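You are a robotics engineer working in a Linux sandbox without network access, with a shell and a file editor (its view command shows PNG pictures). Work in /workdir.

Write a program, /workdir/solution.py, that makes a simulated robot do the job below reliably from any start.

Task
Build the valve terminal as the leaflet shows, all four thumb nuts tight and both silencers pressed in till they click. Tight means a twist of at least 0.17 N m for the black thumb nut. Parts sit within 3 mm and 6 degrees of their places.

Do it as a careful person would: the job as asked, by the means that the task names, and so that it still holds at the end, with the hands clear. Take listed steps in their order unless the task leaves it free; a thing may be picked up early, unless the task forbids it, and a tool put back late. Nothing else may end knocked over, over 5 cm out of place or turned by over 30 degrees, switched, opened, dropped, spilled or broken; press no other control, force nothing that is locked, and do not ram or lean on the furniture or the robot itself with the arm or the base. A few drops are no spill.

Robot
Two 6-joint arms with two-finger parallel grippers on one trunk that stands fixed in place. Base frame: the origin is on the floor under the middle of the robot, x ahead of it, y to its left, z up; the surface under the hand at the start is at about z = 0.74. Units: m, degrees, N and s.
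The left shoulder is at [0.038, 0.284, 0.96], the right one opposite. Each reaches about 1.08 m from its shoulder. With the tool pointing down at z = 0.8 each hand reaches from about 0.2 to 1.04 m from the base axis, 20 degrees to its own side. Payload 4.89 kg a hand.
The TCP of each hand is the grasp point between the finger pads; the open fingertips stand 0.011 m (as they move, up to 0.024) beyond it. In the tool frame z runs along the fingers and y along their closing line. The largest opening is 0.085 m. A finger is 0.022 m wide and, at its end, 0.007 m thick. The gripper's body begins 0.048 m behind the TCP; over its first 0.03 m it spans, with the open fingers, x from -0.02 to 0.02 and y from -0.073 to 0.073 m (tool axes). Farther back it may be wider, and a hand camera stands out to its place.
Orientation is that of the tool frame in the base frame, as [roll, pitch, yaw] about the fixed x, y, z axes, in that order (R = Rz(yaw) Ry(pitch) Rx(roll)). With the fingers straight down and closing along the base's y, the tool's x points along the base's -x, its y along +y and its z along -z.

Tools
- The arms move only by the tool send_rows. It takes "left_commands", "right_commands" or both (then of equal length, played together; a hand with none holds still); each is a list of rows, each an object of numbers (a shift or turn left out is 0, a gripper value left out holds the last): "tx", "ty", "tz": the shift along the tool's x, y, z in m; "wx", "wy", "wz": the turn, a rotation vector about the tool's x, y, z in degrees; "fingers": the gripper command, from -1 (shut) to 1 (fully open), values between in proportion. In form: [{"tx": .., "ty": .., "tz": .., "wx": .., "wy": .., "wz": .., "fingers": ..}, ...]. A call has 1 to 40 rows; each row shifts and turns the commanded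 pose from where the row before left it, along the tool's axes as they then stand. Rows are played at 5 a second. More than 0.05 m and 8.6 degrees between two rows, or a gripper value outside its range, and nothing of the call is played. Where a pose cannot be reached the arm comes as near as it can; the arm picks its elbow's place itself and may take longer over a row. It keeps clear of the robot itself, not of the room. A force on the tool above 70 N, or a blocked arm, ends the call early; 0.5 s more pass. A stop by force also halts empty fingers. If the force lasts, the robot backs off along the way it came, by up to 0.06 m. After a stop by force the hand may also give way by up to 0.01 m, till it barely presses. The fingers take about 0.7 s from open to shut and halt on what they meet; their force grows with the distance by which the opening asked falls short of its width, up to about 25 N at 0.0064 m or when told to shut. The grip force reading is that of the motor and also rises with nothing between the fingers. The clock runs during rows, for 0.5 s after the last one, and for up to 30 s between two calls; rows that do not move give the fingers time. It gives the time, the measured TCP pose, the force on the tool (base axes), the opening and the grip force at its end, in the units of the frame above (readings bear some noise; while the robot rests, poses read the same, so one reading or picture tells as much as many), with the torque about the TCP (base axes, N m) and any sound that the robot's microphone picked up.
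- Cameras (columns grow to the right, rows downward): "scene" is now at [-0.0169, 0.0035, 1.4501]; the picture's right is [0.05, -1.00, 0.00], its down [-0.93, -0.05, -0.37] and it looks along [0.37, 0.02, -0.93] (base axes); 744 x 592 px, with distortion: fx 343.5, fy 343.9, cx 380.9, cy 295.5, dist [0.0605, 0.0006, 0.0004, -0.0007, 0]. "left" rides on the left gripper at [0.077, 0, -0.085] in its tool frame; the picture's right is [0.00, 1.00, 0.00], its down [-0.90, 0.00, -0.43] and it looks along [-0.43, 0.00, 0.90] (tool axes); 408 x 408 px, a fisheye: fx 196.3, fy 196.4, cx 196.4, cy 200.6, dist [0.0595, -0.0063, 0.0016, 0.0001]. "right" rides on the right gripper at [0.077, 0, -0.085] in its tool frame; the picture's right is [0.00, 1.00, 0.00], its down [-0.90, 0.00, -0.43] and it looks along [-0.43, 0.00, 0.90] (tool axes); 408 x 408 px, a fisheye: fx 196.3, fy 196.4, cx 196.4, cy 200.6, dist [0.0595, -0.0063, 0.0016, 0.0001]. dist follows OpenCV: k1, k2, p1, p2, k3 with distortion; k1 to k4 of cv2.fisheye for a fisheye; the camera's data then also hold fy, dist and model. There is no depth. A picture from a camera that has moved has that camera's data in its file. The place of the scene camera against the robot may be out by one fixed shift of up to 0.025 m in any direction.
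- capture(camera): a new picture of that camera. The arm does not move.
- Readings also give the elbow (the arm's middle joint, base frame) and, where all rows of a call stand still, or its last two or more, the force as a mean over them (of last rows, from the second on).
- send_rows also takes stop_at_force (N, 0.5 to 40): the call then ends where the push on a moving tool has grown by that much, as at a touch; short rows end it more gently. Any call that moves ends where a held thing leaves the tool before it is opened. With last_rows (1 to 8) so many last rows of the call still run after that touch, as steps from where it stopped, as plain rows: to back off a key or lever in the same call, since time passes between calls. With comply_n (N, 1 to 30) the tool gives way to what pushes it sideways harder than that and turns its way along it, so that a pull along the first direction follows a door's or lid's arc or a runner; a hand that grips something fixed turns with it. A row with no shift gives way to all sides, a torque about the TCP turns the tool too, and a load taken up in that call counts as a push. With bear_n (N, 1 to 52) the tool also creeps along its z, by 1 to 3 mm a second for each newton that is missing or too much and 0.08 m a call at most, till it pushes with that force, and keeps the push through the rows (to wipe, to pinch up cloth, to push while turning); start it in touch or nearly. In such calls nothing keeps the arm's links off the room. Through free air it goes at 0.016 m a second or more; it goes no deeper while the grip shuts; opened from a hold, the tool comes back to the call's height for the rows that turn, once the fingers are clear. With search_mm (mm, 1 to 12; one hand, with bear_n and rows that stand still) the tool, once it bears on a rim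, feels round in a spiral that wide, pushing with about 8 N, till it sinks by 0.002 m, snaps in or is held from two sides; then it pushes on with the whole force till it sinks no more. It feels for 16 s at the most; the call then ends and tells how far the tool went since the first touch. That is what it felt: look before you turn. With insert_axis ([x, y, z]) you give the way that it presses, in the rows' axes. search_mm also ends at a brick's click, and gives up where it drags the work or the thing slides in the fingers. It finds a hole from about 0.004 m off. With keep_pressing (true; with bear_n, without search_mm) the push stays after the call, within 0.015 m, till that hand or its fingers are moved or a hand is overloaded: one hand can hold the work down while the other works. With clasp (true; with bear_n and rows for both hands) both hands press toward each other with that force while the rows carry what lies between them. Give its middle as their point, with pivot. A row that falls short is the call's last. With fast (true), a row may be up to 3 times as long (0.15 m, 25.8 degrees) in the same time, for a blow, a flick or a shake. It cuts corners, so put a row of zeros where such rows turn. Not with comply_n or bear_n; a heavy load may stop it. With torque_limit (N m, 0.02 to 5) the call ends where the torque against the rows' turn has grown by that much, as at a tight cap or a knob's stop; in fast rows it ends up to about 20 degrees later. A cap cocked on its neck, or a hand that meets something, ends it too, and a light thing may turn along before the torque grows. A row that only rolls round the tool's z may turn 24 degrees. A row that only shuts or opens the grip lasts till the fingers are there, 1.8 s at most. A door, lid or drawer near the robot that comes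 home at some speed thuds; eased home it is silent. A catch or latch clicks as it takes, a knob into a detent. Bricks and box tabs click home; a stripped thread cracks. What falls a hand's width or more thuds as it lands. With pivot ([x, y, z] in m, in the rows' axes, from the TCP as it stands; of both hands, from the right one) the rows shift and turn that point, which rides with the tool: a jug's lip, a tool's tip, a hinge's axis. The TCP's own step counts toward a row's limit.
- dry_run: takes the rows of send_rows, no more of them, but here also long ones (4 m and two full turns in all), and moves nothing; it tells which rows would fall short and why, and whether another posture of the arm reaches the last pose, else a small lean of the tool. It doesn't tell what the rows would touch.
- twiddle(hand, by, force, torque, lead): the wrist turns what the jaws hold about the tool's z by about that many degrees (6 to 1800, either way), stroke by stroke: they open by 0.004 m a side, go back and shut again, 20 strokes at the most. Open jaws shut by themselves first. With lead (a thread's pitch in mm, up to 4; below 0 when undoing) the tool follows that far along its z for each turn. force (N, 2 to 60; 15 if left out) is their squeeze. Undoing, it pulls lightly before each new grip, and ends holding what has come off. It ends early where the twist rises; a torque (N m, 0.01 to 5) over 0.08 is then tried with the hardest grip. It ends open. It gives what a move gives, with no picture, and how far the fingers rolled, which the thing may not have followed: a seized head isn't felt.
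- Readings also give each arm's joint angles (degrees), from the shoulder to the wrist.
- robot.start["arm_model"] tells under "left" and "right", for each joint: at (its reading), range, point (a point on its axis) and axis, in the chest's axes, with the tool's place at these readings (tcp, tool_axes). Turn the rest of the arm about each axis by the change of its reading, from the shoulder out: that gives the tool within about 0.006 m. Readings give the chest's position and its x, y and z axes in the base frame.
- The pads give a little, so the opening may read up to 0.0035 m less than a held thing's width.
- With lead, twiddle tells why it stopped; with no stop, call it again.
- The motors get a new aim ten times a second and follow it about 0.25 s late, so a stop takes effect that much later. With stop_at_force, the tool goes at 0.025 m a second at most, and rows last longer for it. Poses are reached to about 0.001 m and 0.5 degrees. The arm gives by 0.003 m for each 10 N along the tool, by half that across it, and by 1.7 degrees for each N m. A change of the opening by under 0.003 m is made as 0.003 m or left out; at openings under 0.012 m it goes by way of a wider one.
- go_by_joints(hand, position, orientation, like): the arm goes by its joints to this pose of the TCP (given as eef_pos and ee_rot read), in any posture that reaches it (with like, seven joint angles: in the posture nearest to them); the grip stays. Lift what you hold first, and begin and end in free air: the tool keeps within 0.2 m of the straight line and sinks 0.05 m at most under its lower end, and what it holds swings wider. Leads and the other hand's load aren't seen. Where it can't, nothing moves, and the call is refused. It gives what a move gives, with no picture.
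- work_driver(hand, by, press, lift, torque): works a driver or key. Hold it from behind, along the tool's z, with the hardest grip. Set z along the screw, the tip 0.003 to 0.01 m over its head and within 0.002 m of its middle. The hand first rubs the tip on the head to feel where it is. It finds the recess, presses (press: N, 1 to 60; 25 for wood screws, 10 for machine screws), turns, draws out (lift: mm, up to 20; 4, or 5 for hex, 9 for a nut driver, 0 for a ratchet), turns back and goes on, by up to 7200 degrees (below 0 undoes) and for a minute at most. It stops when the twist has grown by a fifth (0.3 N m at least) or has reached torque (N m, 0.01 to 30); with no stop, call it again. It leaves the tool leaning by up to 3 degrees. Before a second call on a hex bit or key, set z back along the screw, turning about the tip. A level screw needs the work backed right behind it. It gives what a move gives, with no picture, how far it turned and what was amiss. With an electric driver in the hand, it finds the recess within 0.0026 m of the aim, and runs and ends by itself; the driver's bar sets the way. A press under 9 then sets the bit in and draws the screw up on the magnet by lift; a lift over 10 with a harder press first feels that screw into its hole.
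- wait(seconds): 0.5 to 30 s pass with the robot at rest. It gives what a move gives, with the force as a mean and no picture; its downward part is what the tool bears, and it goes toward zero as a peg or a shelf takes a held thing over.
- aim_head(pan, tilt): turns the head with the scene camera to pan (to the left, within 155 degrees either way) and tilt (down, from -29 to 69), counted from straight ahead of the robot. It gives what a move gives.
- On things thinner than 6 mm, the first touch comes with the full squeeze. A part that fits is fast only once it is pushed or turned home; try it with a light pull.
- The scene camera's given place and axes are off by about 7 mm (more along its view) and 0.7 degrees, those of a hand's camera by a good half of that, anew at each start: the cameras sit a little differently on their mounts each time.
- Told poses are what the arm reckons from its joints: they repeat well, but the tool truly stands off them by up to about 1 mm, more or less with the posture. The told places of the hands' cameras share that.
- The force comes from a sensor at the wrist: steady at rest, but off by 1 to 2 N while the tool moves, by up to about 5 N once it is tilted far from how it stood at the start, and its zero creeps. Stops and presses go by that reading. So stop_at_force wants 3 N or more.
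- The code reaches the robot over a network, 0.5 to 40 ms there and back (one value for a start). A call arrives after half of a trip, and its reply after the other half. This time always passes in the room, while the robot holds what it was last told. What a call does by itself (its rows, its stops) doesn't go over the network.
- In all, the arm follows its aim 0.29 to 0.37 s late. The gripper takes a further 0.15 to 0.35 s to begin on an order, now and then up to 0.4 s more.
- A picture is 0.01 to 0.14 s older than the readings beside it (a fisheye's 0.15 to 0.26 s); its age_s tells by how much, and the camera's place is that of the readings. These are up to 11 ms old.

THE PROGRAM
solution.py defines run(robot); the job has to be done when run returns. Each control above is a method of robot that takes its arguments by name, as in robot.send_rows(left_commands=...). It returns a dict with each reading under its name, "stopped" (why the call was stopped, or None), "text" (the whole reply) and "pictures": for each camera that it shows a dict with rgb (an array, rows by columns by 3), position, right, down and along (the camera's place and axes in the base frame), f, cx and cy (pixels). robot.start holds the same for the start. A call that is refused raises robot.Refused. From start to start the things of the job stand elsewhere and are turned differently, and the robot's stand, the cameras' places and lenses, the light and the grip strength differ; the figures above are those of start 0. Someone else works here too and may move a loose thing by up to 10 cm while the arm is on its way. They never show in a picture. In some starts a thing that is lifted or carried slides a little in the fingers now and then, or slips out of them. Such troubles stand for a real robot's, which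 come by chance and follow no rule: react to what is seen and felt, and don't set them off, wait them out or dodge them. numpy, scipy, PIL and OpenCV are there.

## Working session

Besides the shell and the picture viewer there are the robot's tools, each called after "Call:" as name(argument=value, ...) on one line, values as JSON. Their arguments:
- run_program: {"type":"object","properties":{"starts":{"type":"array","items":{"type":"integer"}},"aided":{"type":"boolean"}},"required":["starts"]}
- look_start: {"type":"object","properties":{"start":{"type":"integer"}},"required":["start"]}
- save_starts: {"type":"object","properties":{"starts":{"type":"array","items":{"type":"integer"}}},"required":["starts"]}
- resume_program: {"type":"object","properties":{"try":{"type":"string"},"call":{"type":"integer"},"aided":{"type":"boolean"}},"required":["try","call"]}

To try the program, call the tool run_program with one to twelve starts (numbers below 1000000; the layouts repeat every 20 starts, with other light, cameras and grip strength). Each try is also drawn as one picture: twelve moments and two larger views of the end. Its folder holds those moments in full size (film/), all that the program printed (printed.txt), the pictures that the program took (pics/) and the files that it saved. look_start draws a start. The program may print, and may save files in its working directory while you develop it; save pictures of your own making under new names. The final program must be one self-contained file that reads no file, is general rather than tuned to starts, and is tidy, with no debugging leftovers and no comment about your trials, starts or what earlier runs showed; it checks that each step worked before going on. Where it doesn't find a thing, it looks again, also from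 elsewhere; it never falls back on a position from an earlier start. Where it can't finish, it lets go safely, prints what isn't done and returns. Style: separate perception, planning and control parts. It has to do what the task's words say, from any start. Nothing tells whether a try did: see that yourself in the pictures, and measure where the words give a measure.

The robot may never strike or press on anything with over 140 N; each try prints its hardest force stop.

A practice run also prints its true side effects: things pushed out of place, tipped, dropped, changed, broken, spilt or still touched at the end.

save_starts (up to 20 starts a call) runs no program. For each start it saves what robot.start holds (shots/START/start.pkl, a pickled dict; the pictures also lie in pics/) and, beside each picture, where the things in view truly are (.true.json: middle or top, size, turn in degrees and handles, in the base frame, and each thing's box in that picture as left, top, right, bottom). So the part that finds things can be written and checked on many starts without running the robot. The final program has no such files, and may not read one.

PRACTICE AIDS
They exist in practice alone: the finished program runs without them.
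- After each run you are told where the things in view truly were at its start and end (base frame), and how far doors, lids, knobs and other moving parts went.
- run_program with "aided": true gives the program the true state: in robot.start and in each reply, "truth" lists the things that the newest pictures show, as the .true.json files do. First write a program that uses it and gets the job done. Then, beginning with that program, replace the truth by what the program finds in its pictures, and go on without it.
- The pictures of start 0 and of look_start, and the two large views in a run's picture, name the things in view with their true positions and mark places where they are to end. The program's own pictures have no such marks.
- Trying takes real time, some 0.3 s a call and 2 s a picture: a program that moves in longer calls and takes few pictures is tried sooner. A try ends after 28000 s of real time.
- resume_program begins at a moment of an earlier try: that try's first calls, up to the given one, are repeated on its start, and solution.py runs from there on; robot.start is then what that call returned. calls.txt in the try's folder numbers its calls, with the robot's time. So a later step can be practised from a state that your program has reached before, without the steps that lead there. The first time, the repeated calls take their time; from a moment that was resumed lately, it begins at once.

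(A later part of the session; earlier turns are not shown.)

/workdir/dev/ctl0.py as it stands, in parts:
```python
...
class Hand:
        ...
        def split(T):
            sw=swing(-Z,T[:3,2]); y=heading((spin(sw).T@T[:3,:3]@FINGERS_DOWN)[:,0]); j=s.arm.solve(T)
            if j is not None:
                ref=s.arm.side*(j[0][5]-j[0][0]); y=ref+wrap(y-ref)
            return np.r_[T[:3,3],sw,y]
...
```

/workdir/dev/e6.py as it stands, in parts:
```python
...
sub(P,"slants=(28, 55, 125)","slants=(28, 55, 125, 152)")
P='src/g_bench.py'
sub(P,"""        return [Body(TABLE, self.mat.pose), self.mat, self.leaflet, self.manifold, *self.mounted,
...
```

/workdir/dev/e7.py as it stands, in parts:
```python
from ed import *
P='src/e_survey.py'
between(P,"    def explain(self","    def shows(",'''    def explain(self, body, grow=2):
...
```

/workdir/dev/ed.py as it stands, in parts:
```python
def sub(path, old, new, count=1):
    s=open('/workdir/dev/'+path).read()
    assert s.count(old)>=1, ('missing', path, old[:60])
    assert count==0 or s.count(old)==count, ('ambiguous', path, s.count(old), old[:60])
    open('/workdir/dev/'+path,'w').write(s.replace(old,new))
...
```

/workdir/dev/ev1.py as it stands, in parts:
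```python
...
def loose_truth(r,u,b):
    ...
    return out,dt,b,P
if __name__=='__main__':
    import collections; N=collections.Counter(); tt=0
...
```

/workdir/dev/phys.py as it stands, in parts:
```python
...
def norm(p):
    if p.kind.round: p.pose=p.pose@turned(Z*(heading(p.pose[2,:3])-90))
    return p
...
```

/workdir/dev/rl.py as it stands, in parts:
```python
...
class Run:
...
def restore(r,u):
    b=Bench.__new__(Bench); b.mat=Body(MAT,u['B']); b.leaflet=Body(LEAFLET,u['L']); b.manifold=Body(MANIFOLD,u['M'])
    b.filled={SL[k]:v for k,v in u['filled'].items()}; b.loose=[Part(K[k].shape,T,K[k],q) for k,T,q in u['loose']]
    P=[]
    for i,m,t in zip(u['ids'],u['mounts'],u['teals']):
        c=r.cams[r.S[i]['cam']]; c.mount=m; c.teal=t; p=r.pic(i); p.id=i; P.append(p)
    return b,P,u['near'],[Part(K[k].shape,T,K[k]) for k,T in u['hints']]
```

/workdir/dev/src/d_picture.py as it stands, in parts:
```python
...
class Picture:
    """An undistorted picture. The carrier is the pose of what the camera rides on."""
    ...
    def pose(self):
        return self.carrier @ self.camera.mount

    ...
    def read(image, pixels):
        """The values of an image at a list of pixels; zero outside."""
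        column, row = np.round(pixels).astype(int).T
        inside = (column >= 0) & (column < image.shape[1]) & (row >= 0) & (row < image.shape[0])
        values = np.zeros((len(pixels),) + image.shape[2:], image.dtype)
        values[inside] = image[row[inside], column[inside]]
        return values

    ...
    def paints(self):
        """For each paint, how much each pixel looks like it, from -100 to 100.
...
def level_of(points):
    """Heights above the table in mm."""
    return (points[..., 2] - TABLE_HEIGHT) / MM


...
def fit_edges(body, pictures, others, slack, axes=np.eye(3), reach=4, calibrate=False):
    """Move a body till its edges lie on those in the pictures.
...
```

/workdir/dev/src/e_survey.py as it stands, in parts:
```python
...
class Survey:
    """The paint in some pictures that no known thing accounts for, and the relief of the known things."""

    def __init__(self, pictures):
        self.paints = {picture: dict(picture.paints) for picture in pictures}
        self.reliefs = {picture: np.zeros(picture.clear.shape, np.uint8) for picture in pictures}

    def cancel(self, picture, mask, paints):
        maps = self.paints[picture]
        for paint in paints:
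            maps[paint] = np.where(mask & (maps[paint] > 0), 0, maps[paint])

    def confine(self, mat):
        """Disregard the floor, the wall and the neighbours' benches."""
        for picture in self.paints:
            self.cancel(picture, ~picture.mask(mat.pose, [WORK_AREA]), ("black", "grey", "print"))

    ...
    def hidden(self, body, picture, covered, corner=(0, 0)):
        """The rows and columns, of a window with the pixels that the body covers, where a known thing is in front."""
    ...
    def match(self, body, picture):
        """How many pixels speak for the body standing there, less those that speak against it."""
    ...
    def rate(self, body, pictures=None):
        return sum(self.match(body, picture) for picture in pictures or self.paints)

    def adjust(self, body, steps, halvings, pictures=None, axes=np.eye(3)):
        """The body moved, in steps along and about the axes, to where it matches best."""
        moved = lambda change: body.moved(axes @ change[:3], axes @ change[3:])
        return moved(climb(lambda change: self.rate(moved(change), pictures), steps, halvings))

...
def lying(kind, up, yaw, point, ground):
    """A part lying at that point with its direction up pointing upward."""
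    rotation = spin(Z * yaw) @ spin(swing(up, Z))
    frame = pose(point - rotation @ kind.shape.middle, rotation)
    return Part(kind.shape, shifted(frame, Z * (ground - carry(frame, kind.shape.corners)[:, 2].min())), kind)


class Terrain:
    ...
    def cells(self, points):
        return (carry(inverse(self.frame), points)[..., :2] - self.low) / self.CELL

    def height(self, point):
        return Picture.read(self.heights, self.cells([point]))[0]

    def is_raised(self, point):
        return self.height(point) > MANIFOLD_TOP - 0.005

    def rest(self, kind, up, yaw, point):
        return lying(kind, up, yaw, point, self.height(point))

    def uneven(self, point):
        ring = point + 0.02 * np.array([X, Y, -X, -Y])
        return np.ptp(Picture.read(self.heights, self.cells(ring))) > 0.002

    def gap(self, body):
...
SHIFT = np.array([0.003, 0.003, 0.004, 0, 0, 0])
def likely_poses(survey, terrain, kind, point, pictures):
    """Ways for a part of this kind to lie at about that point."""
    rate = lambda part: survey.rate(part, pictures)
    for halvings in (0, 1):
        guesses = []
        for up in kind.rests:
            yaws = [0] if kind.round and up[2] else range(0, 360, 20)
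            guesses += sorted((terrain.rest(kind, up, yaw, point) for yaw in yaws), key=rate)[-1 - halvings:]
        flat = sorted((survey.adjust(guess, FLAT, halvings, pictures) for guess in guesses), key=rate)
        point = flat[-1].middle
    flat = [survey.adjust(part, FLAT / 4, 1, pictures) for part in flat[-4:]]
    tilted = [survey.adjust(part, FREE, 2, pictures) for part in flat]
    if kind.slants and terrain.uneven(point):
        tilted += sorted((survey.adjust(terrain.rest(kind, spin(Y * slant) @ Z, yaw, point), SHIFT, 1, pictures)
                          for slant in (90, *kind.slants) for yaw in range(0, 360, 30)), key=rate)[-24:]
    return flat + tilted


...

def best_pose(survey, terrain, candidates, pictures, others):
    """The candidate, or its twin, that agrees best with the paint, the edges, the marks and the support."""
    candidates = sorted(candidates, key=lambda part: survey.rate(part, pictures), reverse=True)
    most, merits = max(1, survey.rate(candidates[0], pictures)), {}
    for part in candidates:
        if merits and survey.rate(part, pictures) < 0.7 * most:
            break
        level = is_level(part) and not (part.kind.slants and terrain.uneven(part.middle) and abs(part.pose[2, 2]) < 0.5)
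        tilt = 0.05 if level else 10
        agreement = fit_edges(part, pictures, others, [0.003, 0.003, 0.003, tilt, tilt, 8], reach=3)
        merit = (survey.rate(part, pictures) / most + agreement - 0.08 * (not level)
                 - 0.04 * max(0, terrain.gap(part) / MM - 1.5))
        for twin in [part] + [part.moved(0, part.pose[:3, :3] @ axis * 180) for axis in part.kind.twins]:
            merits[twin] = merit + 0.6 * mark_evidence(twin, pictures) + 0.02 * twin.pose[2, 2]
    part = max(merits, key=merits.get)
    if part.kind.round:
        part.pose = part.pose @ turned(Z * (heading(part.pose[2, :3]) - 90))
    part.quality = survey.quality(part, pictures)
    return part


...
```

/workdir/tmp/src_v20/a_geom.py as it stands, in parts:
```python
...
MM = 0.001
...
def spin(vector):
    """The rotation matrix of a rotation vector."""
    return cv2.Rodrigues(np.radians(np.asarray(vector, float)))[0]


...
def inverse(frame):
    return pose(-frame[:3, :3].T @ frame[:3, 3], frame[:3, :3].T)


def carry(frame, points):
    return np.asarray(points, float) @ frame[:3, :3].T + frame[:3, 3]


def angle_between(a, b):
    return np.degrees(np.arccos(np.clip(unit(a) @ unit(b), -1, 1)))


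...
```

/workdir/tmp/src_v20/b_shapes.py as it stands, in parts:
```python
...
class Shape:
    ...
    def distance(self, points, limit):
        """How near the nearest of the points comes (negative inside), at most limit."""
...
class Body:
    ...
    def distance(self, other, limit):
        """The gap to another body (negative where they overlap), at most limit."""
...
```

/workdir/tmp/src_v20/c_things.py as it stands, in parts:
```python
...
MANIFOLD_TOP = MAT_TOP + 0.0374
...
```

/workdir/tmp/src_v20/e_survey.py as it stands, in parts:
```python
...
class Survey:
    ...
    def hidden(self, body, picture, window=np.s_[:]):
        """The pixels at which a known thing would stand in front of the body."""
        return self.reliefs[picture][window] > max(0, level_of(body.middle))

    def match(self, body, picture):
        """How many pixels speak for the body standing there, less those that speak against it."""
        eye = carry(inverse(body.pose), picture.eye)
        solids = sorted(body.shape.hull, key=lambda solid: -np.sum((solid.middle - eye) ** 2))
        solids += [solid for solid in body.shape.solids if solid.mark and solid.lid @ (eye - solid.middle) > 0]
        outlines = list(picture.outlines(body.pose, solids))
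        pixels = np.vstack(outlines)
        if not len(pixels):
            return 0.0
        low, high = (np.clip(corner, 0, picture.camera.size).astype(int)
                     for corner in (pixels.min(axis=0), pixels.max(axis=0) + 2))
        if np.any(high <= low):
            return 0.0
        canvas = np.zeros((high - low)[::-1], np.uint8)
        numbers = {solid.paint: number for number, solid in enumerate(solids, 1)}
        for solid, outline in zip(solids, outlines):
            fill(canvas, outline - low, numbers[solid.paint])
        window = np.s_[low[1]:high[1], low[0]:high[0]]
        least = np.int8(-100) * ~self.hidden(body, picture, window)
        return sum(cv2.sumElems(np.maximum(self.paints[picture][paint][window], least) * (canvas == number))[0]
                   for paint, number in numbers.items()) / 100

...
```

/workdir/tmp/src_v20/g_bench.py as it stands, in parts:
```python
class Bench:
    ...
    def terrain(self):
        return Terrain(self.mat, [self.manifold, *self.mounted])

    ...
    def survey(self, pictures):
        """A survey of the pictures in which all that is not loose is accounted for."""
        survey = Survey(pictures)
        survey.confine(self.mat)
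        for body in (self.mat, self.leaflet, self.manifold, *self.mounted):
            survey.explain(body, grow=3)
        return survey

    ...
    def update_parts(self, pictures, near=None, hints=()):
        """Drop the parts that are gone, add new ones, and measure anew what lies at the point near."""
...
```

View /workdir/tmp/a.png

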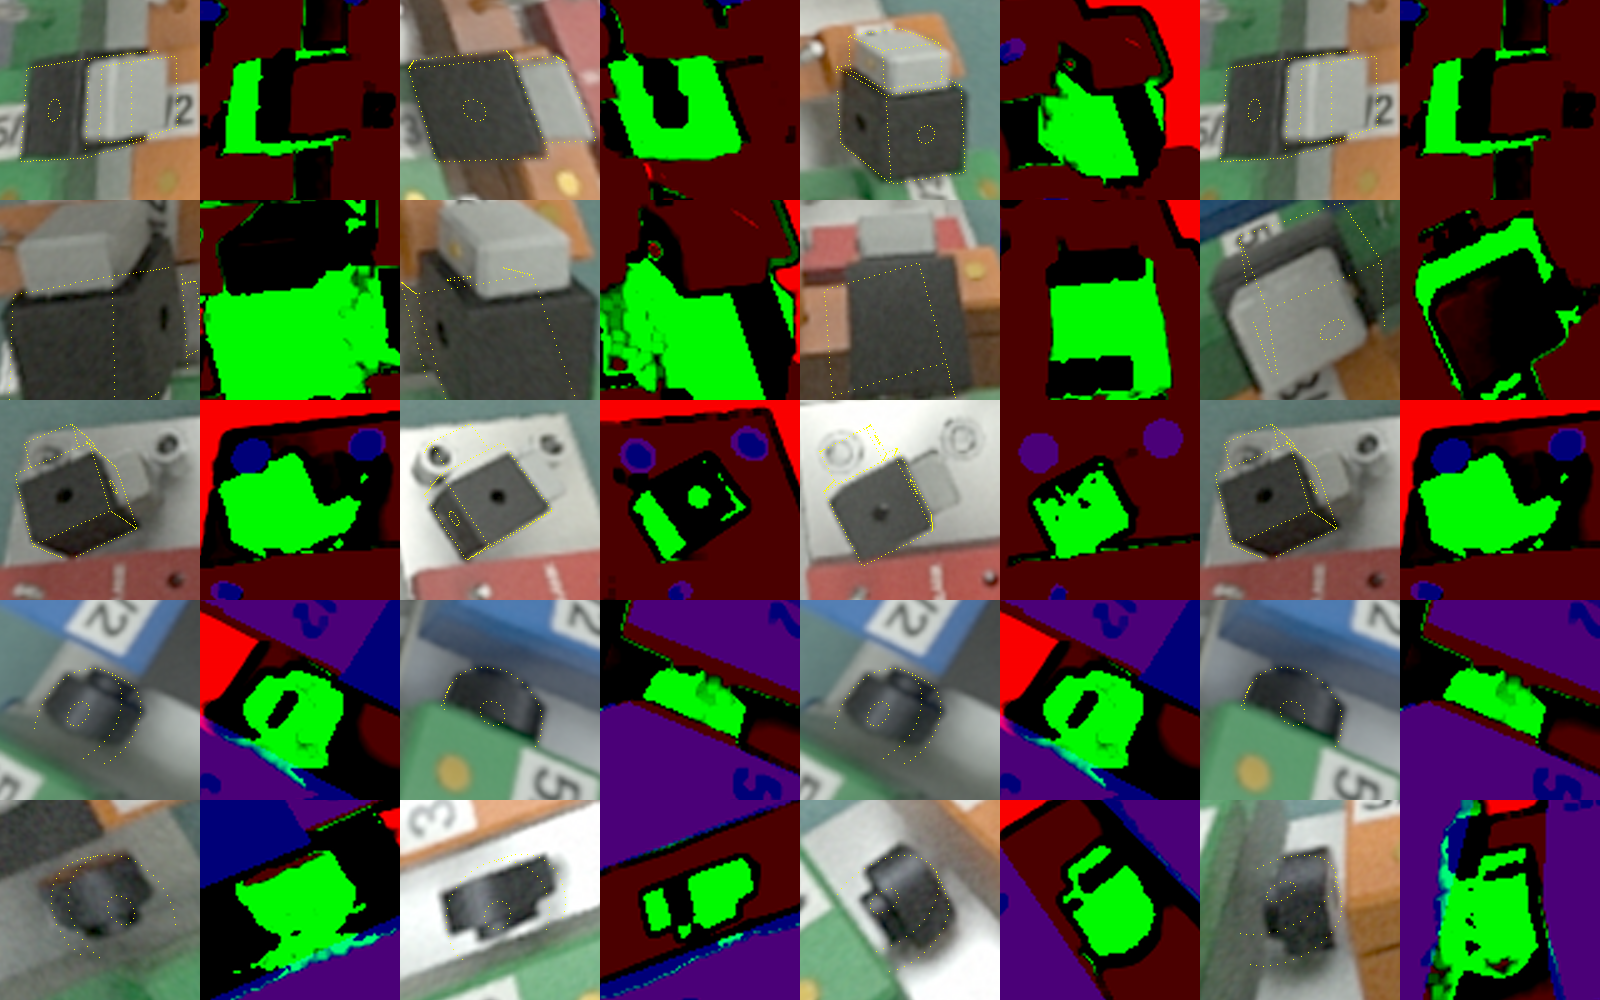

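```bash
cd /workdir/runs; for d in 01[4-9]_* 02[0-5]_*; do [ -f $d/log.txt ] || continue; awk -v d=$d '/DROP/{drop=NR} /slipped/{ if (NR-drop>3) {print d, "|", prev2, "|", prev, "|", $0; n=12; next} } n>0 && /search_near|examined|tilt [0-9]+ q/ {print "      ", $0; c++; if (c>=2) {n=0;c=0}} {prev2=prev; prev=$0; if(n>0)n--}' $d/log.txt | sed 's/  */ /g' | cut -c1-250; done
```

```text
016_start18 | 1031 1438.9 p156 confirm True q 0.79 coil [ 0.342 -0.201 0.767] tilt 0 q 0.82 [err [ 0.9 -0. -0.1] yaw -0.0 tilt 0.0/0] | 1036 1447.7 p156 ! send_rows ['stopped in row 8 (left hand): the held thing left the tool; the commanded pose is n
016_start5 | 144 217.1 p27 took w 0.0259 f 25.8 | 146 219.8 p27 ! send_rows ['heard: thud', 'stopped in row 10 (left hand): the held thing left the tool; the commanded pose is now the measured one'] | 146 219.8 p27 SETBACK the blue valve slipped out 
 147 222.9 p27 search_near [0.484 0.194 0.904]
 167 242.2 p32 examined left 2 blue valve [0.506 0.239 0.774] tilt 0 q 0.88 [err [-0.3 -0.1 0.4] yaw -0.5 tilt 0.0/0]
016_start5 | 435 635.6 p74 confirm True q 0.83 coil [0.251 0.269 0.766] tilt 0 q 0.78 [err [-0.1 1.2 -0.8] yaw 0.1 tilt 0.0/0] | 440 645.4 p74 ! send_rows ['stopped in row 8 (right hand): the held thing left the tool; the commanded pose is now the me
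 441 648.5 p74 search_near [0.25 0.268 0.768]
017_start0 | 245 371.2 p43 took w 0.0259 f 24.7 | 247 373.1 p43 ! send_rows ['stopped in row 6 (left hand): the held thing left the tool; the commanded pose is now the measured one'] | 247 373.1 p43 SETBACK the green valve slipped out of the fingers
 248 376.2 p43 search_near [0.494 0.239 0.911]
 269 394.8 p48 examined left 2 green valve [0.498 0.249 0.774] tilt 0 q 0.91 [err [ 0.5 -0.2 -0.1] yaw -0.1 tilt 0.0/0]
017_start0 | 281 410.7 p49 took w 0.0259 f 24.3 | 283 412.0 p49 ! send_rows ['stopped in row 4 (left hand): the held thing left the tool; the commanded pose is now the measured one'] | 283 412.0 p49 SETBACK the green valve slipped out of the fingers
 284 415.1 p49 search_near [0.497 0.249 0.91 ]
 304 432.9 p54 examined left 2 green valve [0.498 0.249 0.774] tilt 0 q 0.91 [err [ 0.5 -0.9 -0.5] yaw -0.1 tilt 0.0/0]
017_start0 | 547 782.5 p90 took w 0.028 f 24.8 | 549 785.0 p90 ! send_rows ['stopped in row 10 (right hand): the held thing left the tool; the commanded pose is now the measured one'] | 549 785.0 p90 SETBACK the coil slipped out of the fingers
 550 788.0 p90 search_near [0.387 0.274 0.907]
 578 823.0 p97 examined right 4 coil [0.309 0.26 0.766] tilt 90 q 0.80 [err [-0.4 -0.3 -0.5] yaw 127.2 tilt 90.0/90]
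017_start0 | 1096 1635.8 p130 took w 0.0243 f 24.9 | 1098 1637.5 p130 ! send_rows ['stopped in row 6 (left hand): the held thing left the tool; the commanded pose is now the measured one'] | 1098 1637.5 p130 SETBACK the thumb nut slipped out of the f
 1099 1640.5 p130 search_near [ 0.249 -0.255 0.89 ]
 1127 1671.8 p137 examined left 4 thumb nut [ 0.245 -0.264 0.764] tilt 90 q 0.84 [err [-0.2 0.1 -1.1] yaw -178.8 tilt 90.0/90]
017_start18 | 283 414.6 p50 confirm True q 0.92 red plate [ 0.534 -0.417 0.759] tilt 0 q 0.87 [err [-0.2 -0.2 -1. ] yaw 0.7 tilt 0.0/0] | 289 424.8 p50 ! send_rows ['stopped in row 8 (right hand): the held thing left the tool; the commanded pose is n
 290 427.8 p50 search_near [ 0.534 -0.417 0.76 ]
 320 460.1 p57 examined right 4 red plate [ 0.533 -0.419 0.76 ] tilt 0 q 0.88 [err [ 0.1 -0. -0.3] yaw 0.6 tilt 0.0/0]
017_start18 | 518 775.2 p84 took w 0.0243 f 35.4 | 520 776.6 p84 ! send_rows ['stopped in row 5 (right hand): the held thing left the tool; the commanded pose is now the measured one'] | 520 776.6 p84 SETBACK the thumb nut slipped out of the fingers
 521 779.6 p84 search_near [ 0.608 -0.1 0.89 ]
 550 820.9 p91 examined right 4 thumb nut [ 0.638 -0.112 0.752] tilt 90 q 0.52 [err [-0.1 -0.6 -1.2] yaw -179.1 tilt 90.0/90]
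017_start18 | 837 1236.8 p107 took w 0.0249 f 35.8 | 839 1239.3 p107 ! send_rows ['heard: thud', 'stopped in row 9 (left hand): the held thing left the tool; the commanded pose is now the measured one'] | 839 1239.3 p107 SETBACK the thumb nut slipped
 840 1242.3 p107 search_near [ 0.478 -0.18 0.9 ]
 868 1274.5 p114 examined left 4 thumb nut [ 0.514 -0.26 0.765] tilt 89 q 0.79 [err [ 0.4 0.3 -0.2] yaw -0.8 tilt 89.2/90]
017_start4 | 357 521.9 p61 took w 0.0281 f 26.4 | 359 524.8 p61 ! send_rows ['stopped in row 9 (left hand): the held thing left the tool; the commanded pose is now the measured one'] | 359 524.8 p61 SETBACK the coil slipped out of the fingers
 360 527.8 p61 search_near [0.547 0.277 0.909]
 390 564.6 p68 examined left 4 coil [0.537 0.353 0.775] tilt 90 q 0.83 [err [-0.5 -0.3 -0.1] yaw 0.5 tilt 90.0/90]
017_start4 | 512 747.9 p86 took w 0.0461 f 25.5 | 514 750.9 p86 ! send_rows ['stopped in row 12 (left hand): the held thing left the tool; the commanded pose is now the measured one'] | 514 750.9 p86 SETBACK the coil slipped out of the fingers
 515 753.9 p86 search_near [0.478 0.428 0.817]
 543 785.9 p93 examined left 4 coil [0.473 0.536 0.755] tilt 180 q 0.66 [err [-0.7 -0.6 -0.3] yaw -0.3 tilt 180.0/180]
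017_start5 | 256 383.3 p45 confirm True q 0.90 red plate [ 0.264 -0.238 0.761] tilt 0 q 0.86 [err [-0.1 0.4 0.6] yaw -0.3 tilt 0.0/0] | 261 393.0 p45 ! send_rows ['stopped in row 8 (left hand): the held thing left the tool; the commanded pose is now 
 262 396.1 p45 search_near [ 0.264 -0.238 0.759]
 282 415.7 p50 examined left 2 red plate [ 0.275 -0.228 0.761] tilt 0 q 0.90 [err [-0.3 0.5 0.7] yaw -0.3 tilt 0.0/0]
017_start6 | 132 202.2 p27 took w 0.0441 f 25.5 | 134 206.4 p27 ! send_rows ['stopped in row 19 (left hand): the held thing left the tool; the commanded pose is now the measured one'] | 134 206.4 p27 SETBACK the blue valve slipped out of the fingers
 135 209.4 p27 search_near [0.529 0.385 0.84 ]
 green valve [0.436 0.237 0.774] tilt 0 q 0.84 [err [ 0.7 0.2 -0.1] yaw 0.1 tilt 0.0/0]
022_start1 | 165 231.0 p31 took w 0.026 f 22.9 | 167 233.5 p31 ! send_rows ['heard: thud', 'stopped in row 9 (left hand): the held thing left the tool; the commanded pose is now the measured one'] | 167 233.5 p31 SETBACK the green valve slipped out o
 170 238.6 p31 search_near [ 0.739 -0.142 0.895]
 198 273.5 p38 examined left 4 green valve [ 0.733 -0.11 0.77 ] tilt 11 q 0.82 [err [ 0.6 -0. -0.2] yaw -0.1 tilt 11.0/11]
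022_start1 | 456 654.6 p75 took w 0.0279 f 23.1 | 458 659.3 p75 ! send_rows ['heard: thud', 'stopped in row 21 (left hand): the held thing left the tool; the commanded pose is now the measured one'] | 458 659.3 p75 SETBACK the coil slipped out of the
 460 663.4 p75 search_near [0.369 0.257 0.906]
 480 684.0 p80 examined left 2 coil [0.394 0.269 0.766] tilt 0 q 0.74 [err [ 0. 0.2 -0.8] yaw 0.4 tilt 0.0/0]
022_start7 | 282 398.4 p49 confirm True q 0.85 coil [0.333 0.193 0.767] tilt 0 q 0.76 [err [-0.2 -0.2 -0.4] yaw -0.1 tilt 0.0/0] | 287 407.5 p49 ! send_rows ['stopped in row 8 (right hand): the held thing left the tool; the commanded pose is now the 
 289 411.5 p49 search_near [0.333 0.194 0.766]
 309 431.6 p54 examined right 2 coil [0.332 0.193 0.767] tilt 0 q 0.78 [err [ 0.1 -0.2 0.1] yaw -0.6 tilt 0.0/0]
023_start0 | 808 1226.4 p98 took w 0.0243 f 25.4 | 810 1227.5 p98 ! send_rows ['stopped in row 4 (left hand): the held thing left the tool; the commanded pose is now the measured one'] | 810 1227.5 p98 SETBACK the thumb nut slipped out of the fingers
 812 1231.6 p98 search_near [ 0.284 -0.184 0.889]
 833 1252.8 p103 examined left 2 thumb nut [ 0.284 -0.185 0.759] tilt 0 q 0.92 [err [-0.4 0.7 -0.5] yaw 128.0 tilt 0.0/0]
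023_start16 | 263 404.0 p45 took w 0.026 f 32.8 | 265 406.0 p45 ! send_rows ['stopped in row 7 (left hand): the held thing left the tool; the commanded pose is now the measured one'] | 265 406.0 p45 SETBACK the red plate slipped out of the fingers
 267 410.1 p45 search_near [0.592 0.116 0.845]
 289 431.7 p50 examined left 2 red plate [0.573 0.124 0.76 ] tilt 0 q 0.86 [err [-0.1 0.8 -0.4] yaw 0.5 tilt 0.0/0]
023_start16 | 296 440.2 p51 confirm True q 0.92 red plate [0.573 0.124 0.76 ] tilt 0 q 0.86 [err [-0.1 0.7 -0.4] yaw 0.5 tilt 0.0/0] | 301 449.4 p51 ! send_rows ['stopped in row 7 (left hand): the held thing left the tool; the commanded pose is now t
 303 453.5 p51 search_near [0.573 0.124 0.76 ]
 323 473.1 p56 examined left 2 red plate [0.573 0.124 0.76 ] tilt 0 q 0.89 [err [-0.3 1. 0. ] yaw -0.3 tilt 0.0/0]
024_start24 | 177 261.8 p27 SETBACK the blue valve does not slide down | 182 268.5 p27 ! send_rows ['heard: thud', 'stopped in row 10 (left hand): the held thing left the tool; the commanded pose is now the measured one'] | 182 268.5 p27 SETBACK the 
 184 272.5 p27 search_near [ 0.426 -0.058 0.889]
 206 300.1 p32 examined left 2 blue valve [ 0.435 -0.046 0.774] tilt 0 q 0.90 [err [-1.2 -0.5 0.3] yaw 0.3 tilt 0.0/0]
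024_start25 | 302 465.4 p52 took w 0.026 f 34.9 | 304 466.5 p52 ! send_rows ['stopped in row 4 (left hand): the held thing left the tool; the commanded pose is now the measured one'] | 304 466.5 p52 SETBACK the red plate slipped out of the fingers
 306 470.6 p52 search_near [ 0.264 -0.238 0.889]
 326 492.0 p57 examined left 2 red plate [ 0.265 -0.238 0.761] tilt 0 q 0.89 [err [0. 0.1 0.9] yaw -0.5 tilt 0.0/0]
024_start25 | 537 802.6 p86 confirm True q 0.75 coil [0.389 0.396 0.76 ] tilt 13 q 0.69 [err [-0.5 0.6 -0.3] yaw -0.2 tilt 13.2/14] | 542 812.5 p86 ! send_rows ['stopped in row 8 (right hand): the held thing left the tool; the commanded pose is now t
 544 816.7 p86 search_near [0.392 0.394 0.762]
 575 866.6 p93 examined right 4 coil [0.388 0.398 0.759] tilt 12 q 0.73 [err [-1. 0.3 -1.1] yaw 0.2 tilt 12.0/12]
024_start26 | 288 460.9 p50 took w 0.0259 f 29.7 | 290 467.5 p50 ! send_rows ['stopped in row 29 (left hand): the held thing left the tool; the commanded pose is now the measured one'] | 290 467.5 p50 SETBACK the green valve slipped out of the finger
 293 472.6 p50 search_near [0.48 0.083 0.917]
 324 515.4 p57 examined left 4 green valve [0.488 0.094 0.81 ] tilt 90 q 0.74 [err [-1.2 -0.7 0.6] yaw -0.2 tilt 90.2/90]
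024_start37 | 481 765.9 p79 took w 0.0244 f 37.4 | 483 768.0 p79 ! send_rows ['stopped in row 8 (right hand): the held thing left the tool; the commanded pose is now the measured one'] | 483 768.0 p79 SETBACK the thumb nut slipped out of the fingers
 485 772.1 p79 search_near [ 0.629 -0.116 0.913]
 513 816.8 p86 examined right 4 thumb nut [ 0.681 -0.06 0.752] tilt 90 q 0.59 [err [-0.6 -0.1 -0.9] yaw -179.9 tilt 90.4/90]
025_start21 | 544 839.0 p87 took w 0.026 f 26.8 | 546 840.1 p87 ! send_rows ['stopped in row 4 (left hand): the held thing left the tool; the commanded pose is now the measured one'] | 546 840.1 p87 SETBACK the orange valve slipped out of the fingers
 549 845.2 p87 search_near [0.51 0.283 0.89 ]
 orange valve [0.495 0.286 0.774] tilt 0 q 0.79 [err [ 0. -0.4 -0.2] yaw -0.4 tilt 0.0/0]
025_start21 | 631 971.1 p101 took w 0.026 f 27.0 | 633 974.5 p101 ! send_rows ['heard: thud', 'stopped in row 14 (right hand): the held thing left the tool; the commanded pose is now the measured one'] | 633 974.5 p101 SETBACK the red plate slipped o
 635 978.5 p101 search_near [ 0.662 -0.025 0.903]
 red plate [ 0.662 -0.064 0.759] tilt 0 q 0.91 [err [ 0.3 0.8 -0.5] yaw -0.6 tilt 0.0/0]
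025_start21 | 754 1159.2 p121 took w 0.028 f 26.9 | 756 1160.7 p121 ! send_rows ['stopped in row 4 (left hand): the held thing left the tool; the commanded pose is now the measured one'] | 756 1160.7 p121 SETBACK the coil slipped out of the fingers
 758 1164.8 p121 search_near [0.519 0.394 0.89 ]
 coil [0.516 0.36 0.767] tilt 0 q 0.78 [err [-0.3 -0.2 -0.3] yaw 0.4 tilt 0.0/0]
025_start30 | 141 213.8 p25 took w 0.026 f 27.0 | 143 215.7 p25 ! send_rows ['stopped in row 5 (left hand): the held thing left the tool; the commanded pose is now the measured one'] | 143 215.7 p25 SETBACK the blue valve slipped out of the fingers
 145 219.8 p25 search_near [0.601 0.075 0.897]
 blue valve [0.612 0.066 0.774] tilt 0 q 0.86 [err [-0.2 0.9 0.5] yaw 0.4 tilt 0.0/0]
025_start30 | 856 1374.9 p126 took w 0.0461 f 26.4 | 858 1380.4 p126 ! send_rows ['stopped in row 23 (left hand): the held thing left the tool; the commanded pose is now the measured one'] | 858 1380.4 p126 SETBACK the coil slipped out of the fingers
 860 1384.5 p126 search_near [0.594 0.163 0.81 ]
 coil [0.581 0.163 0.767] tilt 0 q 0.81 [err [-1. 0.1 0.1] yaw -0.0 tilt 0.0/0]
025_start30 | 1215 2111.5 p183 took w 0.0248 f 27.3 | 1217 2115.5 p183 ! send_rows ['heard: thud', 'stopped in row 17 (right hand): the held thing left the tool; the commanded pose is now the measured one'] | 1217 2115.5 p183 SETBACK the thumb nut sl
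 1228 2130.2 p185 examined right 2 orange valve [ 0.588 -0.157 0.774] tilt 0 q 0.77 [err [ 0.8 -0.6 0.2] yaw -0.3 tilt 0.0/0]
 1235 2138.7 p186 confirm True q 0.80 orange valve [ 0.588 -0.157 0.774] tilt 0 q 0.77 [err [ 0.8 -0.5 0.2] yaw -0.4 tilt 0.0/0]
```

```bash
cd /workdir/dev; cp ../tmp/src_v20/d_picture.py ../tmp/src_v20/e_survey.py src/; cat > /tmp/e.py <<'EOF'
exec(open('ed.py').read())
sub('src/e_survey.py','''        """The pixels at which a known thing would stand in front of the body."""
        return self.reliefs[picture][window] > max(0, level_of(body.middle))
''','''        """The pixels at which a known thing would stand in front of the body."""
        return self.reliefs[picture][window] > max(0, level_of(carry(body.pose, body.shape.corners)).max())
''')
sub('src/e_survey.py','''        least = np.int8(-100) * ~self.hidden(body, picture, window)
        return sum(cv2.sumElems(np.maximum(self.paints[picture][paint][window], least) * (canvas == number))[0]
''','''        canvas[self.hidden(body, picture, window)] = 0
        return sum(cv2.sumElems(self.paints[picture][paint][window] * (canvas == number))[0]
''')
EOF
python /tmp/e.py; cat > z5.py <<'EOF'
"""z5.py run:shot ... : lists the candidates in best_pose"""
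exec(open('ev1.py').read().split("if __name__")[0])
_bp=best_pose
def best_pose(survey,terrain,cands,pics,others):
    if min(np.linalg.norm(p.middle-c) for p in cands)<0.02:
        C=[replace(p) for p in cands]; most=max(survey.rate(p,pics) for p in C); out=[]
        for p in C:
            r0=survey.rate(p,pics)/most
            if r0<0.4: continue
            ag=fit_edges(p,pics,others,[0.003,0.003,0.003,10,10,8],reach=3)
            out.append((round(survey.rate(p,pics)/most+ag,2),p.kind.name,loc(p.middle).tolist(),round(angle_between(p.pose[:3,2],Z)),'r0 %.2f r %.2f ag %.2f gap %.1f err %.1f'%(r0,survey.rate(p,pics)/most,ag,1e3*min(p.distance(o,0.02) for o in terrain.supports),1e3*np.linalg.norm(p.middle-c))))
        print('   ',len(cands),'candidates')
        for o in sorted(out,reverse=True)[:5]+sorted(out,key=lambda o:float(o[-1].split()[-1])+abs(o[3]-t['tilt'])/5)[:2]: print('    ',*o)
    p=_bp(survey,terrain,cands,pics,others); print('  ->',p.kind.name,loc(p.middle),round(angle_between(p.pose[:3,2],Z)),round(p.quality,2)); return p
for a in sys.argv[1:]:
    name,i=a.split(':'); r=Run(name); u=r.S[int(i)]['updates'][-1]; b,P,near,h=restore(r,u); ter=b.terrain
    t=min([t for t in loose_truth(r,u,b) if ter.is_raised(np.array(t['centre']))],key=lambda t:np.linalg.norm((t['centre']-near)[:2])); c=np.array(t['centre'])
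    loc=lambda c:np.round(carry(inverse(b.manifold.pose),c)*1e3)
    print(a,t['name'],loc(c),t['tilt']); b.update_parts(P,near,h)
EOF
export OMP_NUM_THREADS=1; (python z5.py 025_start21:130 025_start21:134 025_start21:160 > /tmp/1.txt & python z5.py 025_start21:191 025_start27:81 025_start23:139 > /tmp/2.txt; wait); cat /tmp/1.txt /tmp/2.txt
```

```text
025_start21:130 solenoid coil [-20.  -7.  57.] 90
    48 candidates
     1.38 coil [-31.0, -8.0, 46.0] 29 r0 0.95 r 0.96 ag 0.42 gap -6.2 err 15.4
     1.37 coil [-31.0, -8.0, 47.0] 150 r0 0.96 r 0.95 ag 0.42 gap -6.8 err 15.3
     1.35 coil [-24.0, -11.0, 37.0] 74 r0 1.00 r 1.00 ag 0.35 gap -7.1 err 19.9
     1.27 coil [-26.0, -10.0, 37.0] 96 r0 1.00 r 0.98 ag 0.29 gap -5.1 err 20.7
     1.23 coil [-27.0, -13.0, 37.0] 90 r0 0.99 r 0.92 ag 0.31 gap -6.2 err 21.6
     0.63 thumb nut [-26.0, -7.0, 48.0] 57 r0 0.54 r 0.53 ag 0.10 gap 0.5 err 10.6
     0.52 thumb nut [-27.0, -12.0, 38.0] 86 r0 0.46 r 0.43 ag 0.09 gap 1.1 err 20.6
  -> coil [-26. -10.  37.] 84 0.55
025_start21:134 solenoid coil [-20.  -7.  57.] 90
    48 candidates
     1.2 coil [-35.0, -6.0, 42.0] 101 r0 0.96 r 0.95 ag 0.25 gap -6.6 err 21.1
     1.2 coil [-35.0, -6.0, 42.0] 101 r0 0.96 r 0.95 ag 0.25 gap -6.6 err 21.1
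     1.19 coil [-27.0, -5.0, 37.0] 96 r0 1.00 r 1.00 ag 0.19 gap -5.8 err 21.3
     1.14 coil [-28.0, -5.0, 36.0] 87 r0 0.98 r 0.98 ag 0.17 gap -6.3 err 22.1
     1.13 coil [-27.0, -5.0, 37.0] 90 r0 0.98 r 0.97 ag 0.16 gap -5.9 err 20.6
     0.72 thumb nut [-30.0, -2.0, 62.0] 85 r0 0.60 r 0.59 ag 0.13 gap 6.9 err 12.7
     0.75 thumb nut [-32.0, -3.0, 61.0] 82 r0 0.60 r 0.60 ag 0.15 gap 4.6 err 13.9
  -> coil [-29.  -5.  37.] 90 0.61
025_start21:160 solenoid coil [88.  3. 16.] 180
    48 candidates
     1.68 coil [88.0, 3.0, 15.0] 180 r0 0.98 r 0.97 ag 0.71 gap -0.2 err 0.8
     1.68 coil [88.0, 3.0, 15.0] 180 r0 0.98 r 0.97 ag 0.71 gap -0.2 err 0.8
     1.63 coil [85.0, 10.0, 8.0] 91 r0 0.99 r 0.99 ag 0.64 gap -15.0 err 10.6
     1.6 coil [86.0, 10.0, 8.0] 87 r0 1.00 r 0.99 ag 0.61 gap -15.0 err 10.0
     1.54 coil [89.0, 4.0, 15.0] 89 r0 0.98 r 0.96 ag 0.58 gap 0.1 err 1.5
     1.68 coil [88.0, 3.0, 15.0] 180 r0 0.98 r 0.97 ag 0.71 gap -0.2 err 0.8
     1.68 coil [88.0, 3.0, 15.0] 180 r0 0.98 r 0.97 ag 0.71 gap -0.2 err 0.8
  -> coil [88.  3. 15.] 180 0.46
025_start21:191 black thumb nut [-79. -20.  14.] 90
    49 candidates
     1.42 coil [-63.0, -23.0, 2.0] 99 r0 0.97 r 0.96 ag 0.46 gap -15.0 err 20.4
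     1.42 coil [-63.0, -23.0, 2.0] 81 r0 0.97 r 0.96 ag 0.46 gap -15.0 err 20.4
     1.41 coil [-62.0, -24.0, 3.0] 13 r0 0.99 r 0.98 ag 0.44 gap -15.0 err 20.0
     1.4 thumb nut [-73.0, -21.0, 9.0] 10 r0 0.94 r 0.93 ag 0.47 gap -4.1 err 6.8
     1.4 coil [-63.0, -24.0, 3.0] 166 r0 0.99 r 0.97 ag 0.42 gap -14.9 err 20.0
     1.13 thumb nut [-74.0, -21.0, 15.0] 91 r0 0.89 r 0.87 ag 0.26 gap -2.8 err 5.4
     1.11 thumb nut [-74.0, -22.0, 15.0] 93 r0 0.89 r 0.86 ag 0.25 gap -3.0 err 5.6
  -> thumb nut [-74. -21.   8.] 0 0.54
025_start27:81 black thumb nut [-28.  -6.  14.] 90
    49 candidates
     1.39 coil [-29.0, -3.0, 3.0] 149 r0 1.00 r 0.99 ag 0.40 gap -14.9 err 10.6
     1.37 coil [-30.0, -4.0, 3.0] 30 r0 1.00 r 0.97 ag 0.40 gap -15.0 err 10.9
     1.29 thumb nut [-28.0, -7.0, 13.0] 89 r0 0.81 r 0.81 ag 0.48 gap 0.4 err 0.9
     1.28 coil [-38.0, -3.0, 1.0] 86 r0 0.95 r 0.95 ag 0.33 gap -14.6 err 16.2
     1.24 thumb nut [-28.0, -9.0, 15.0] 129 r0 0.92 r 0.92 ag 0.32 gap -3.5 err 2.6
     1.29 thumb nut [-28.0, -7.0, 13.0] 89 r0 0.81 r 0.81 ag 0.48 gap 0.4 err 0.9
     1.21 thumb nut [-30.0, -7.0, 12.0] 88 r0 0.90 r 0.89 ag 0.32 gap -4.8 err 2.1
  -> thumb nut [-27.  -8.  15.] 153 0.47
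025_start23:139 black thumb nut [ 21. -22.  14.] 90
    49 candidates
     1.23 coil [15.0, -34.0, -2.0] 91 r0 1.00 r 1.00 ag 0.23 gap -14.7 err 20.1
     1.23 coil [15.0, -34.0, -3.0] 93 r0 1.00 r 0.99 ag 0.23 gap -14.8 err 21.3
     1.22 coil [16.0, -34.0, -2.0] 89 r0 1.00 r 1.00 ag 0.22 gap -14.8 err 20.1
     1.22 coil [16.0, -34.0, -2.0] 89 r0 1.00 r 1.00 ag 0.22 gap -14.8 err 20.1
     1.22 coil [15.0, -34.0, -3.0] 93 r0 1.00 r 1.00 ag 0.22 gap -14.7 err 21.1
     0.98 thumb nut [22.0, -26.0, 16.0] 90 r0 0.71 r 0.71 ag 0.28 gap -0.1 err 4.4
     0.99 thumb nut [22.0, -26.0, 16.0] 91 r0 0.71 r 0.70 ag 0.29 gap -0.2 err 4.4
  -> thumb nut [ 22. -26.  16.] 90 0.66
```

```bash
cd /workdir/dev; cat > /tmp/e.py <<'EOF'
exec(open('ed.py').read())
f='src/e_survey.py'
sub(f,'''    """The paint in some pictures that no known thing accounts for, and the relief of the known things."""

    def __init__(self, pictures):
''','''    """The paint in some pictures that no known thing accounts for, and the relief of the known things.

    What is matched to the paint should not sink into the body firm."""

    def __init__(self, pictures, firm=None):
        self.firm = firm
''')
sub(f,'''        return sum(self.match(body, picture) for picture in pictures or self.paints)
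''','''        total = sum(self.match(body, picture) for picture in pictures or self.paints)
        room = self.firm.shape.distance(carry(inverse(self.firm.pose) @ body.pose, body.shape.skin), 0) if self.firm else 0
        return total + abs(total) * min(0, room + 1.5 * MM) / 0.008
''')
sub(f,'''    def rest(self, kind, up, yaw, point):
        return lying(kind, up, yaw, point, self.height(point))

    def uneven(self, point):
        ring = point + 0.02 * np.array([X, Y, -X, -Y])
        return np.ptp(Picture.read(self.heights, self.cells(ring))) > 0.002
''','''    def around(self, point):
        return Picture.read(self.heights, self.cells(point + 0.02 * np.array([X, Y, -X, -Y])))

    def uneven(self, point):
        return np.ptp(self.around(point)) > 0.002

    def grounds(self, point):
        """The heights on which a part at that point may rest: what is below it, and a ledge beside it."""
        below, ledge = self.height(point), self.around(point).max()
        return (below, ledge) if ledge > max(below, MANIFOLD_TOP) + 0.01 else (below,)
''')
sub(f,'''        for up in kind.rests:
            yaws = [0] if kind.round and up[2] else range(0, 360, 20)
            guesses += sorted((terrain.rest(kind, up, yaw, point) for yaw in yaws), key=rate)[-1 - halvings:]
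''','''        for up, ground in itertools.product(kind.rests, terrain.grounds(point)):
            yaws = [0] if kind.round and up[2] else range(0, 360, 20)
            guesses += sorted((lying(kind, up, yaw, point, ground) for yaw in yaws), key=rate)[-1 - halvings:]
''')
sub(f,'''        tilted += sorted((survey.adjust(terrain.rest(kind, spin(Y * slant) @ Z, yaw, point), SHIFT, 1, pictures)
                          for slant in (90, *kind.slants) for yaw in range(0, 360, 30)), key=rate)[-24:]
''','''        slanted = (lying(kind, spin(Y * slant) @ Z, yaw, point, terrain.height(point))
                   for slant in (90, *kind.slants) for yaw in range(0, 360, 30))
        tilted += sorted((survey.adjust(part, SHIFT, 1, pictures) for part in slanted), key=rate)[-24:]
''')
sub('src/g_bench.py','survey = Survey(pictures)\n        survey.confine(self.mat)\n        for body in','survey = Survey(pictures, self.assembly)\n        survey.confine(self.mat)\n        for body in')
EOF
python /tmp/e.py; grep -n "terrain.rest\|\.rest(" src/*.py | grep -v "self.rest()\|hand.rest()"; export OMP_NUM_THREADS=1; time (python z5.py 025_start21:130 025_start21:134 025_start21:160 > /tmp/1.txt & python z5.py 025_start21:191 025_start27:81 025_start23:139 > /tmp/2.txt; wait); cat /tmp/1.txt /tmp/2.txt
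```

```text
025_start21:130 solenoid coil [-20.  -7.  57.] 90
    48 candidates
     1.62 coil [-20.0, -8.0, 54.0] 93 r0 0.91 r 1.01 ag 0.60 gap -1.7 err 2.3
     1.62 coil [-20.0, -8.0, 54.0] 93 r0 0.91 r 1.01 ag 0.60 gap -1.7 err 2.3
     1.48 coil [-27.0, -8.0, 46.0] 88 r0 1.00 r 0.96 ag 0.52 gap -1.3 err 13.4
     1.46 coil [-21.0, -8.0, 55.0] 93 r0 0.91 r 0.99 ag 0.48 gap -1.4 err 2.3
     1.46 coil [-21.0, -8.0, 55.0] 93 r0 0.91 r 0.99 ag 0.48 gap -1.4 err 2.3
     1.62 coil [-20.0, -8.0, 54.0] 93 r0 0.91 r 1.01 ag 0.60 gap -1.7 err 2.3
     1.46 coil [-21.0, -8.0, 55.0] 93 r0 0.91 r 0.99 ag 0.48 gap -1.4 err 2.3
  -> coil [-27.  -8.  46.] 88 0.52
025_start21:134 solenoid coil [-20.  -7.  57.] 90
    48 candidates
     1.2 coil [-27.0, -7.0, 42.0] 91 r0 0.96 r 0.97 ag 0.23 gap -2.5 err 16.0
     1.2 coil [-27.0, -7.0, 42.0] 89 r0 0.96 r 0.96 ag 0.23 gap -2.5 err 16.0
     1.16 coil [-27.0, -6.0, 39.0] 87 r0 1.00 r 0.90 ag 0.26 gap -3.3 err 18.8
     1.14 coil [-29.0, -6.0, 39.0] 93 r0 1.00 r 0.85 ag 0.30 gap -3.4 err 19.9
     1.05 coil [-20.0, -7.0, 56.0] 87 r0 0.91 r 0.81 ag 0.24 gap -2.4 err 0.7
     1.05 coil [-20.0, -7.0, 56.0] 87 r0 0.91 r 0.81 ag 0.24 gap -2.4 err 0.7
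     1.05 coil [-20.0, -7.0, 56.0] 87 r0 0.91 r 0.81 ag 0.24 gap -2.4 err 0.7
  -> coil [-20.  -8.  57.] 90 0.33
025_start21:160 solenoid coil [88.  3. 16.] 180
    48 candidates
     1.33 coil [84.0, 17.0, 16.0] 90 r0 1.00 r 0.91 ag 0.42 gap 0.7 err 14.6
     1.33 coil [84.0, 17.0, 16.0] 90 r0 1.00 r 0.91 ag 0.42 gap 0.7 err 14.6
     1.33 coil [84.0, 17.0, 16.0] 90 r0 1.00 r 0.91 ag 0.42 gap 0.7 err 14.6
     1.33 coil [84.0, 17.0, 16.0] 90 r0 1.00 r 0.91 ag 0.42 gap 0.7 err 14.6
     1.33 coil [84.0, 17.0, 16.0] 90 r0 1.00 r 0.91 ag 0.42 gap 0.7 err 14.6
     0.84 thumb nut [81.0, 14.0, 22.0] 166 r0 0.66 r 0.65 ag 0.18 gap 3.8 err 14.5
     0.84 thumb nut [81.0, 14.0, 22.0] 166 r0 0.66 r 0.66 ag 0.19 gap 3.7 err 14.5
  -> coil [84. 17. 15.] 90 0.36
025_start21:191 black thumb nut [-79. -20.  14.] 90
    49 candidates
     1.36 thumb nut [-75.0, -20.0, 10.0] 46 r0 0.94 r 0.96 ag 0.40 gap -1.1 err 5.3
     1.33 thumb nut [-77.0, -20.0, 14.0] 114 r0 0.97 r 0.96 ag 0.37 gap -0.7 err 1.6
     1.28 thumb nut [-76.0, -19.0, 15.0] 152 r0 0.96 r 0.93 ag 0.34 gap -1.8 err 3.6
     1.28 thumb nut [-76.0, -20.0, 10.0] 21 r0 0.94 r 0.96 ag 0.31 gap -1.4 err 4.2
     1.27 thumb nut [-75.0, -21.0, 10.0] 36 r0 0.93 r 0.94 ag 0.33 gap -1.9 err 5.6
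     1.13 thumb nut [-79.0, -19.0, 13.0] 86 r0 0.93 r 0.87 ag 0.26 gap 0.5 err 1.3
     1.25 thumb nut [-77.0, -19.0, 14.0] 91 r0 0.95 r 0.96 ag 0.29 gap -1.3 err 2.4
  -> thumb nut [-75. -20.  10.] 46 0.55
025_start27:81 black thumb nut [-28.  -6.  14.] 90
    49 candidates
     1.38 thumb nut [-28.0, -7.0, 13.0] 89 r0 0.92 r 0.88 ag 0.50 gap 0.5 err 0.9
     1.36 thumb nut [-28.0, -7.0, 13.0] 89 r0 0.88 r 0.88 ag 0.48 gap 0.4 err 0.9
     1.36 thumb nut [-29.0, -7.0, 13.0] 90 r0 0.93 r 0.91 ag 0.45 gap 0.5 err 0.9
     1.29 thumb nut [-28.0, -6.0, 10.0] 32 r0 0.96 r 0.96 ag 0.33 gap -1.0 err 3.2
     1.29 thumb nut [-30.0, -6.0, 12.0] 61 r0 0.98 r 0.96 ag 0.33 gap -1.7 err 2.6
     1.36 thumb nut [-29.0, -7.0, 13.0] 90 r0 0.93 r 0.91 ag 0.45 gap 0.5 err 0.9
     1.38 thumb nut [-28.0, -7.0, 13.0] 89 r0 0.92 r 0.88 ag 0.50 gap 0.5 err 0.9
  -> thumb nut [-26.  -7.  11.] 25 0.39
025_start23:139 black thumb nut [ 21. -22.  14.] 90
    49 candidates
     1.24 thumb nut [25.0, -23.0, 18.0] 174 r0 0.99 r 0.97 ag 0.27 gap -0.9 err 6.0
     1.22 thumb nut [26.0, -24.0, 13.0] 24 r0 0.98 r 0.94 ag 0.28 gap -1.0 err 4.9
     1.21 thumb nut [28.0, -24.0, 18.0] 155 r0 0.97 r 0.95 ag 0.27 gap -1.0 err 8.2
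     1.21 thumb nut [25.0, -23.0, 13.0] 29 r0 0.98 r 0.94 ag 0.27 gap -0.5 err 3.9
     1.2 thumb nut [29.0, -22.0, 18.0] 25 r0 0.97 r 0.92 ag 0.28 gap 1.1 err 8.5
     1.16 thumb nut [26.0, -23.0, 21.0] 84 r0 0.82 r 0.84 ag 0.32 gap 4.0 err 8.4
     0.93 thumb nut [22.0, -26.0, 9.0] 58 r0 0.97 r 0.79 ag 0.14 gap -3.0 err 6.1
  -> thumb nut [ 26. -23.  13.] 0 0.53
real	1m4.118s
user	1m49.667s
sys	0m1.398s
```

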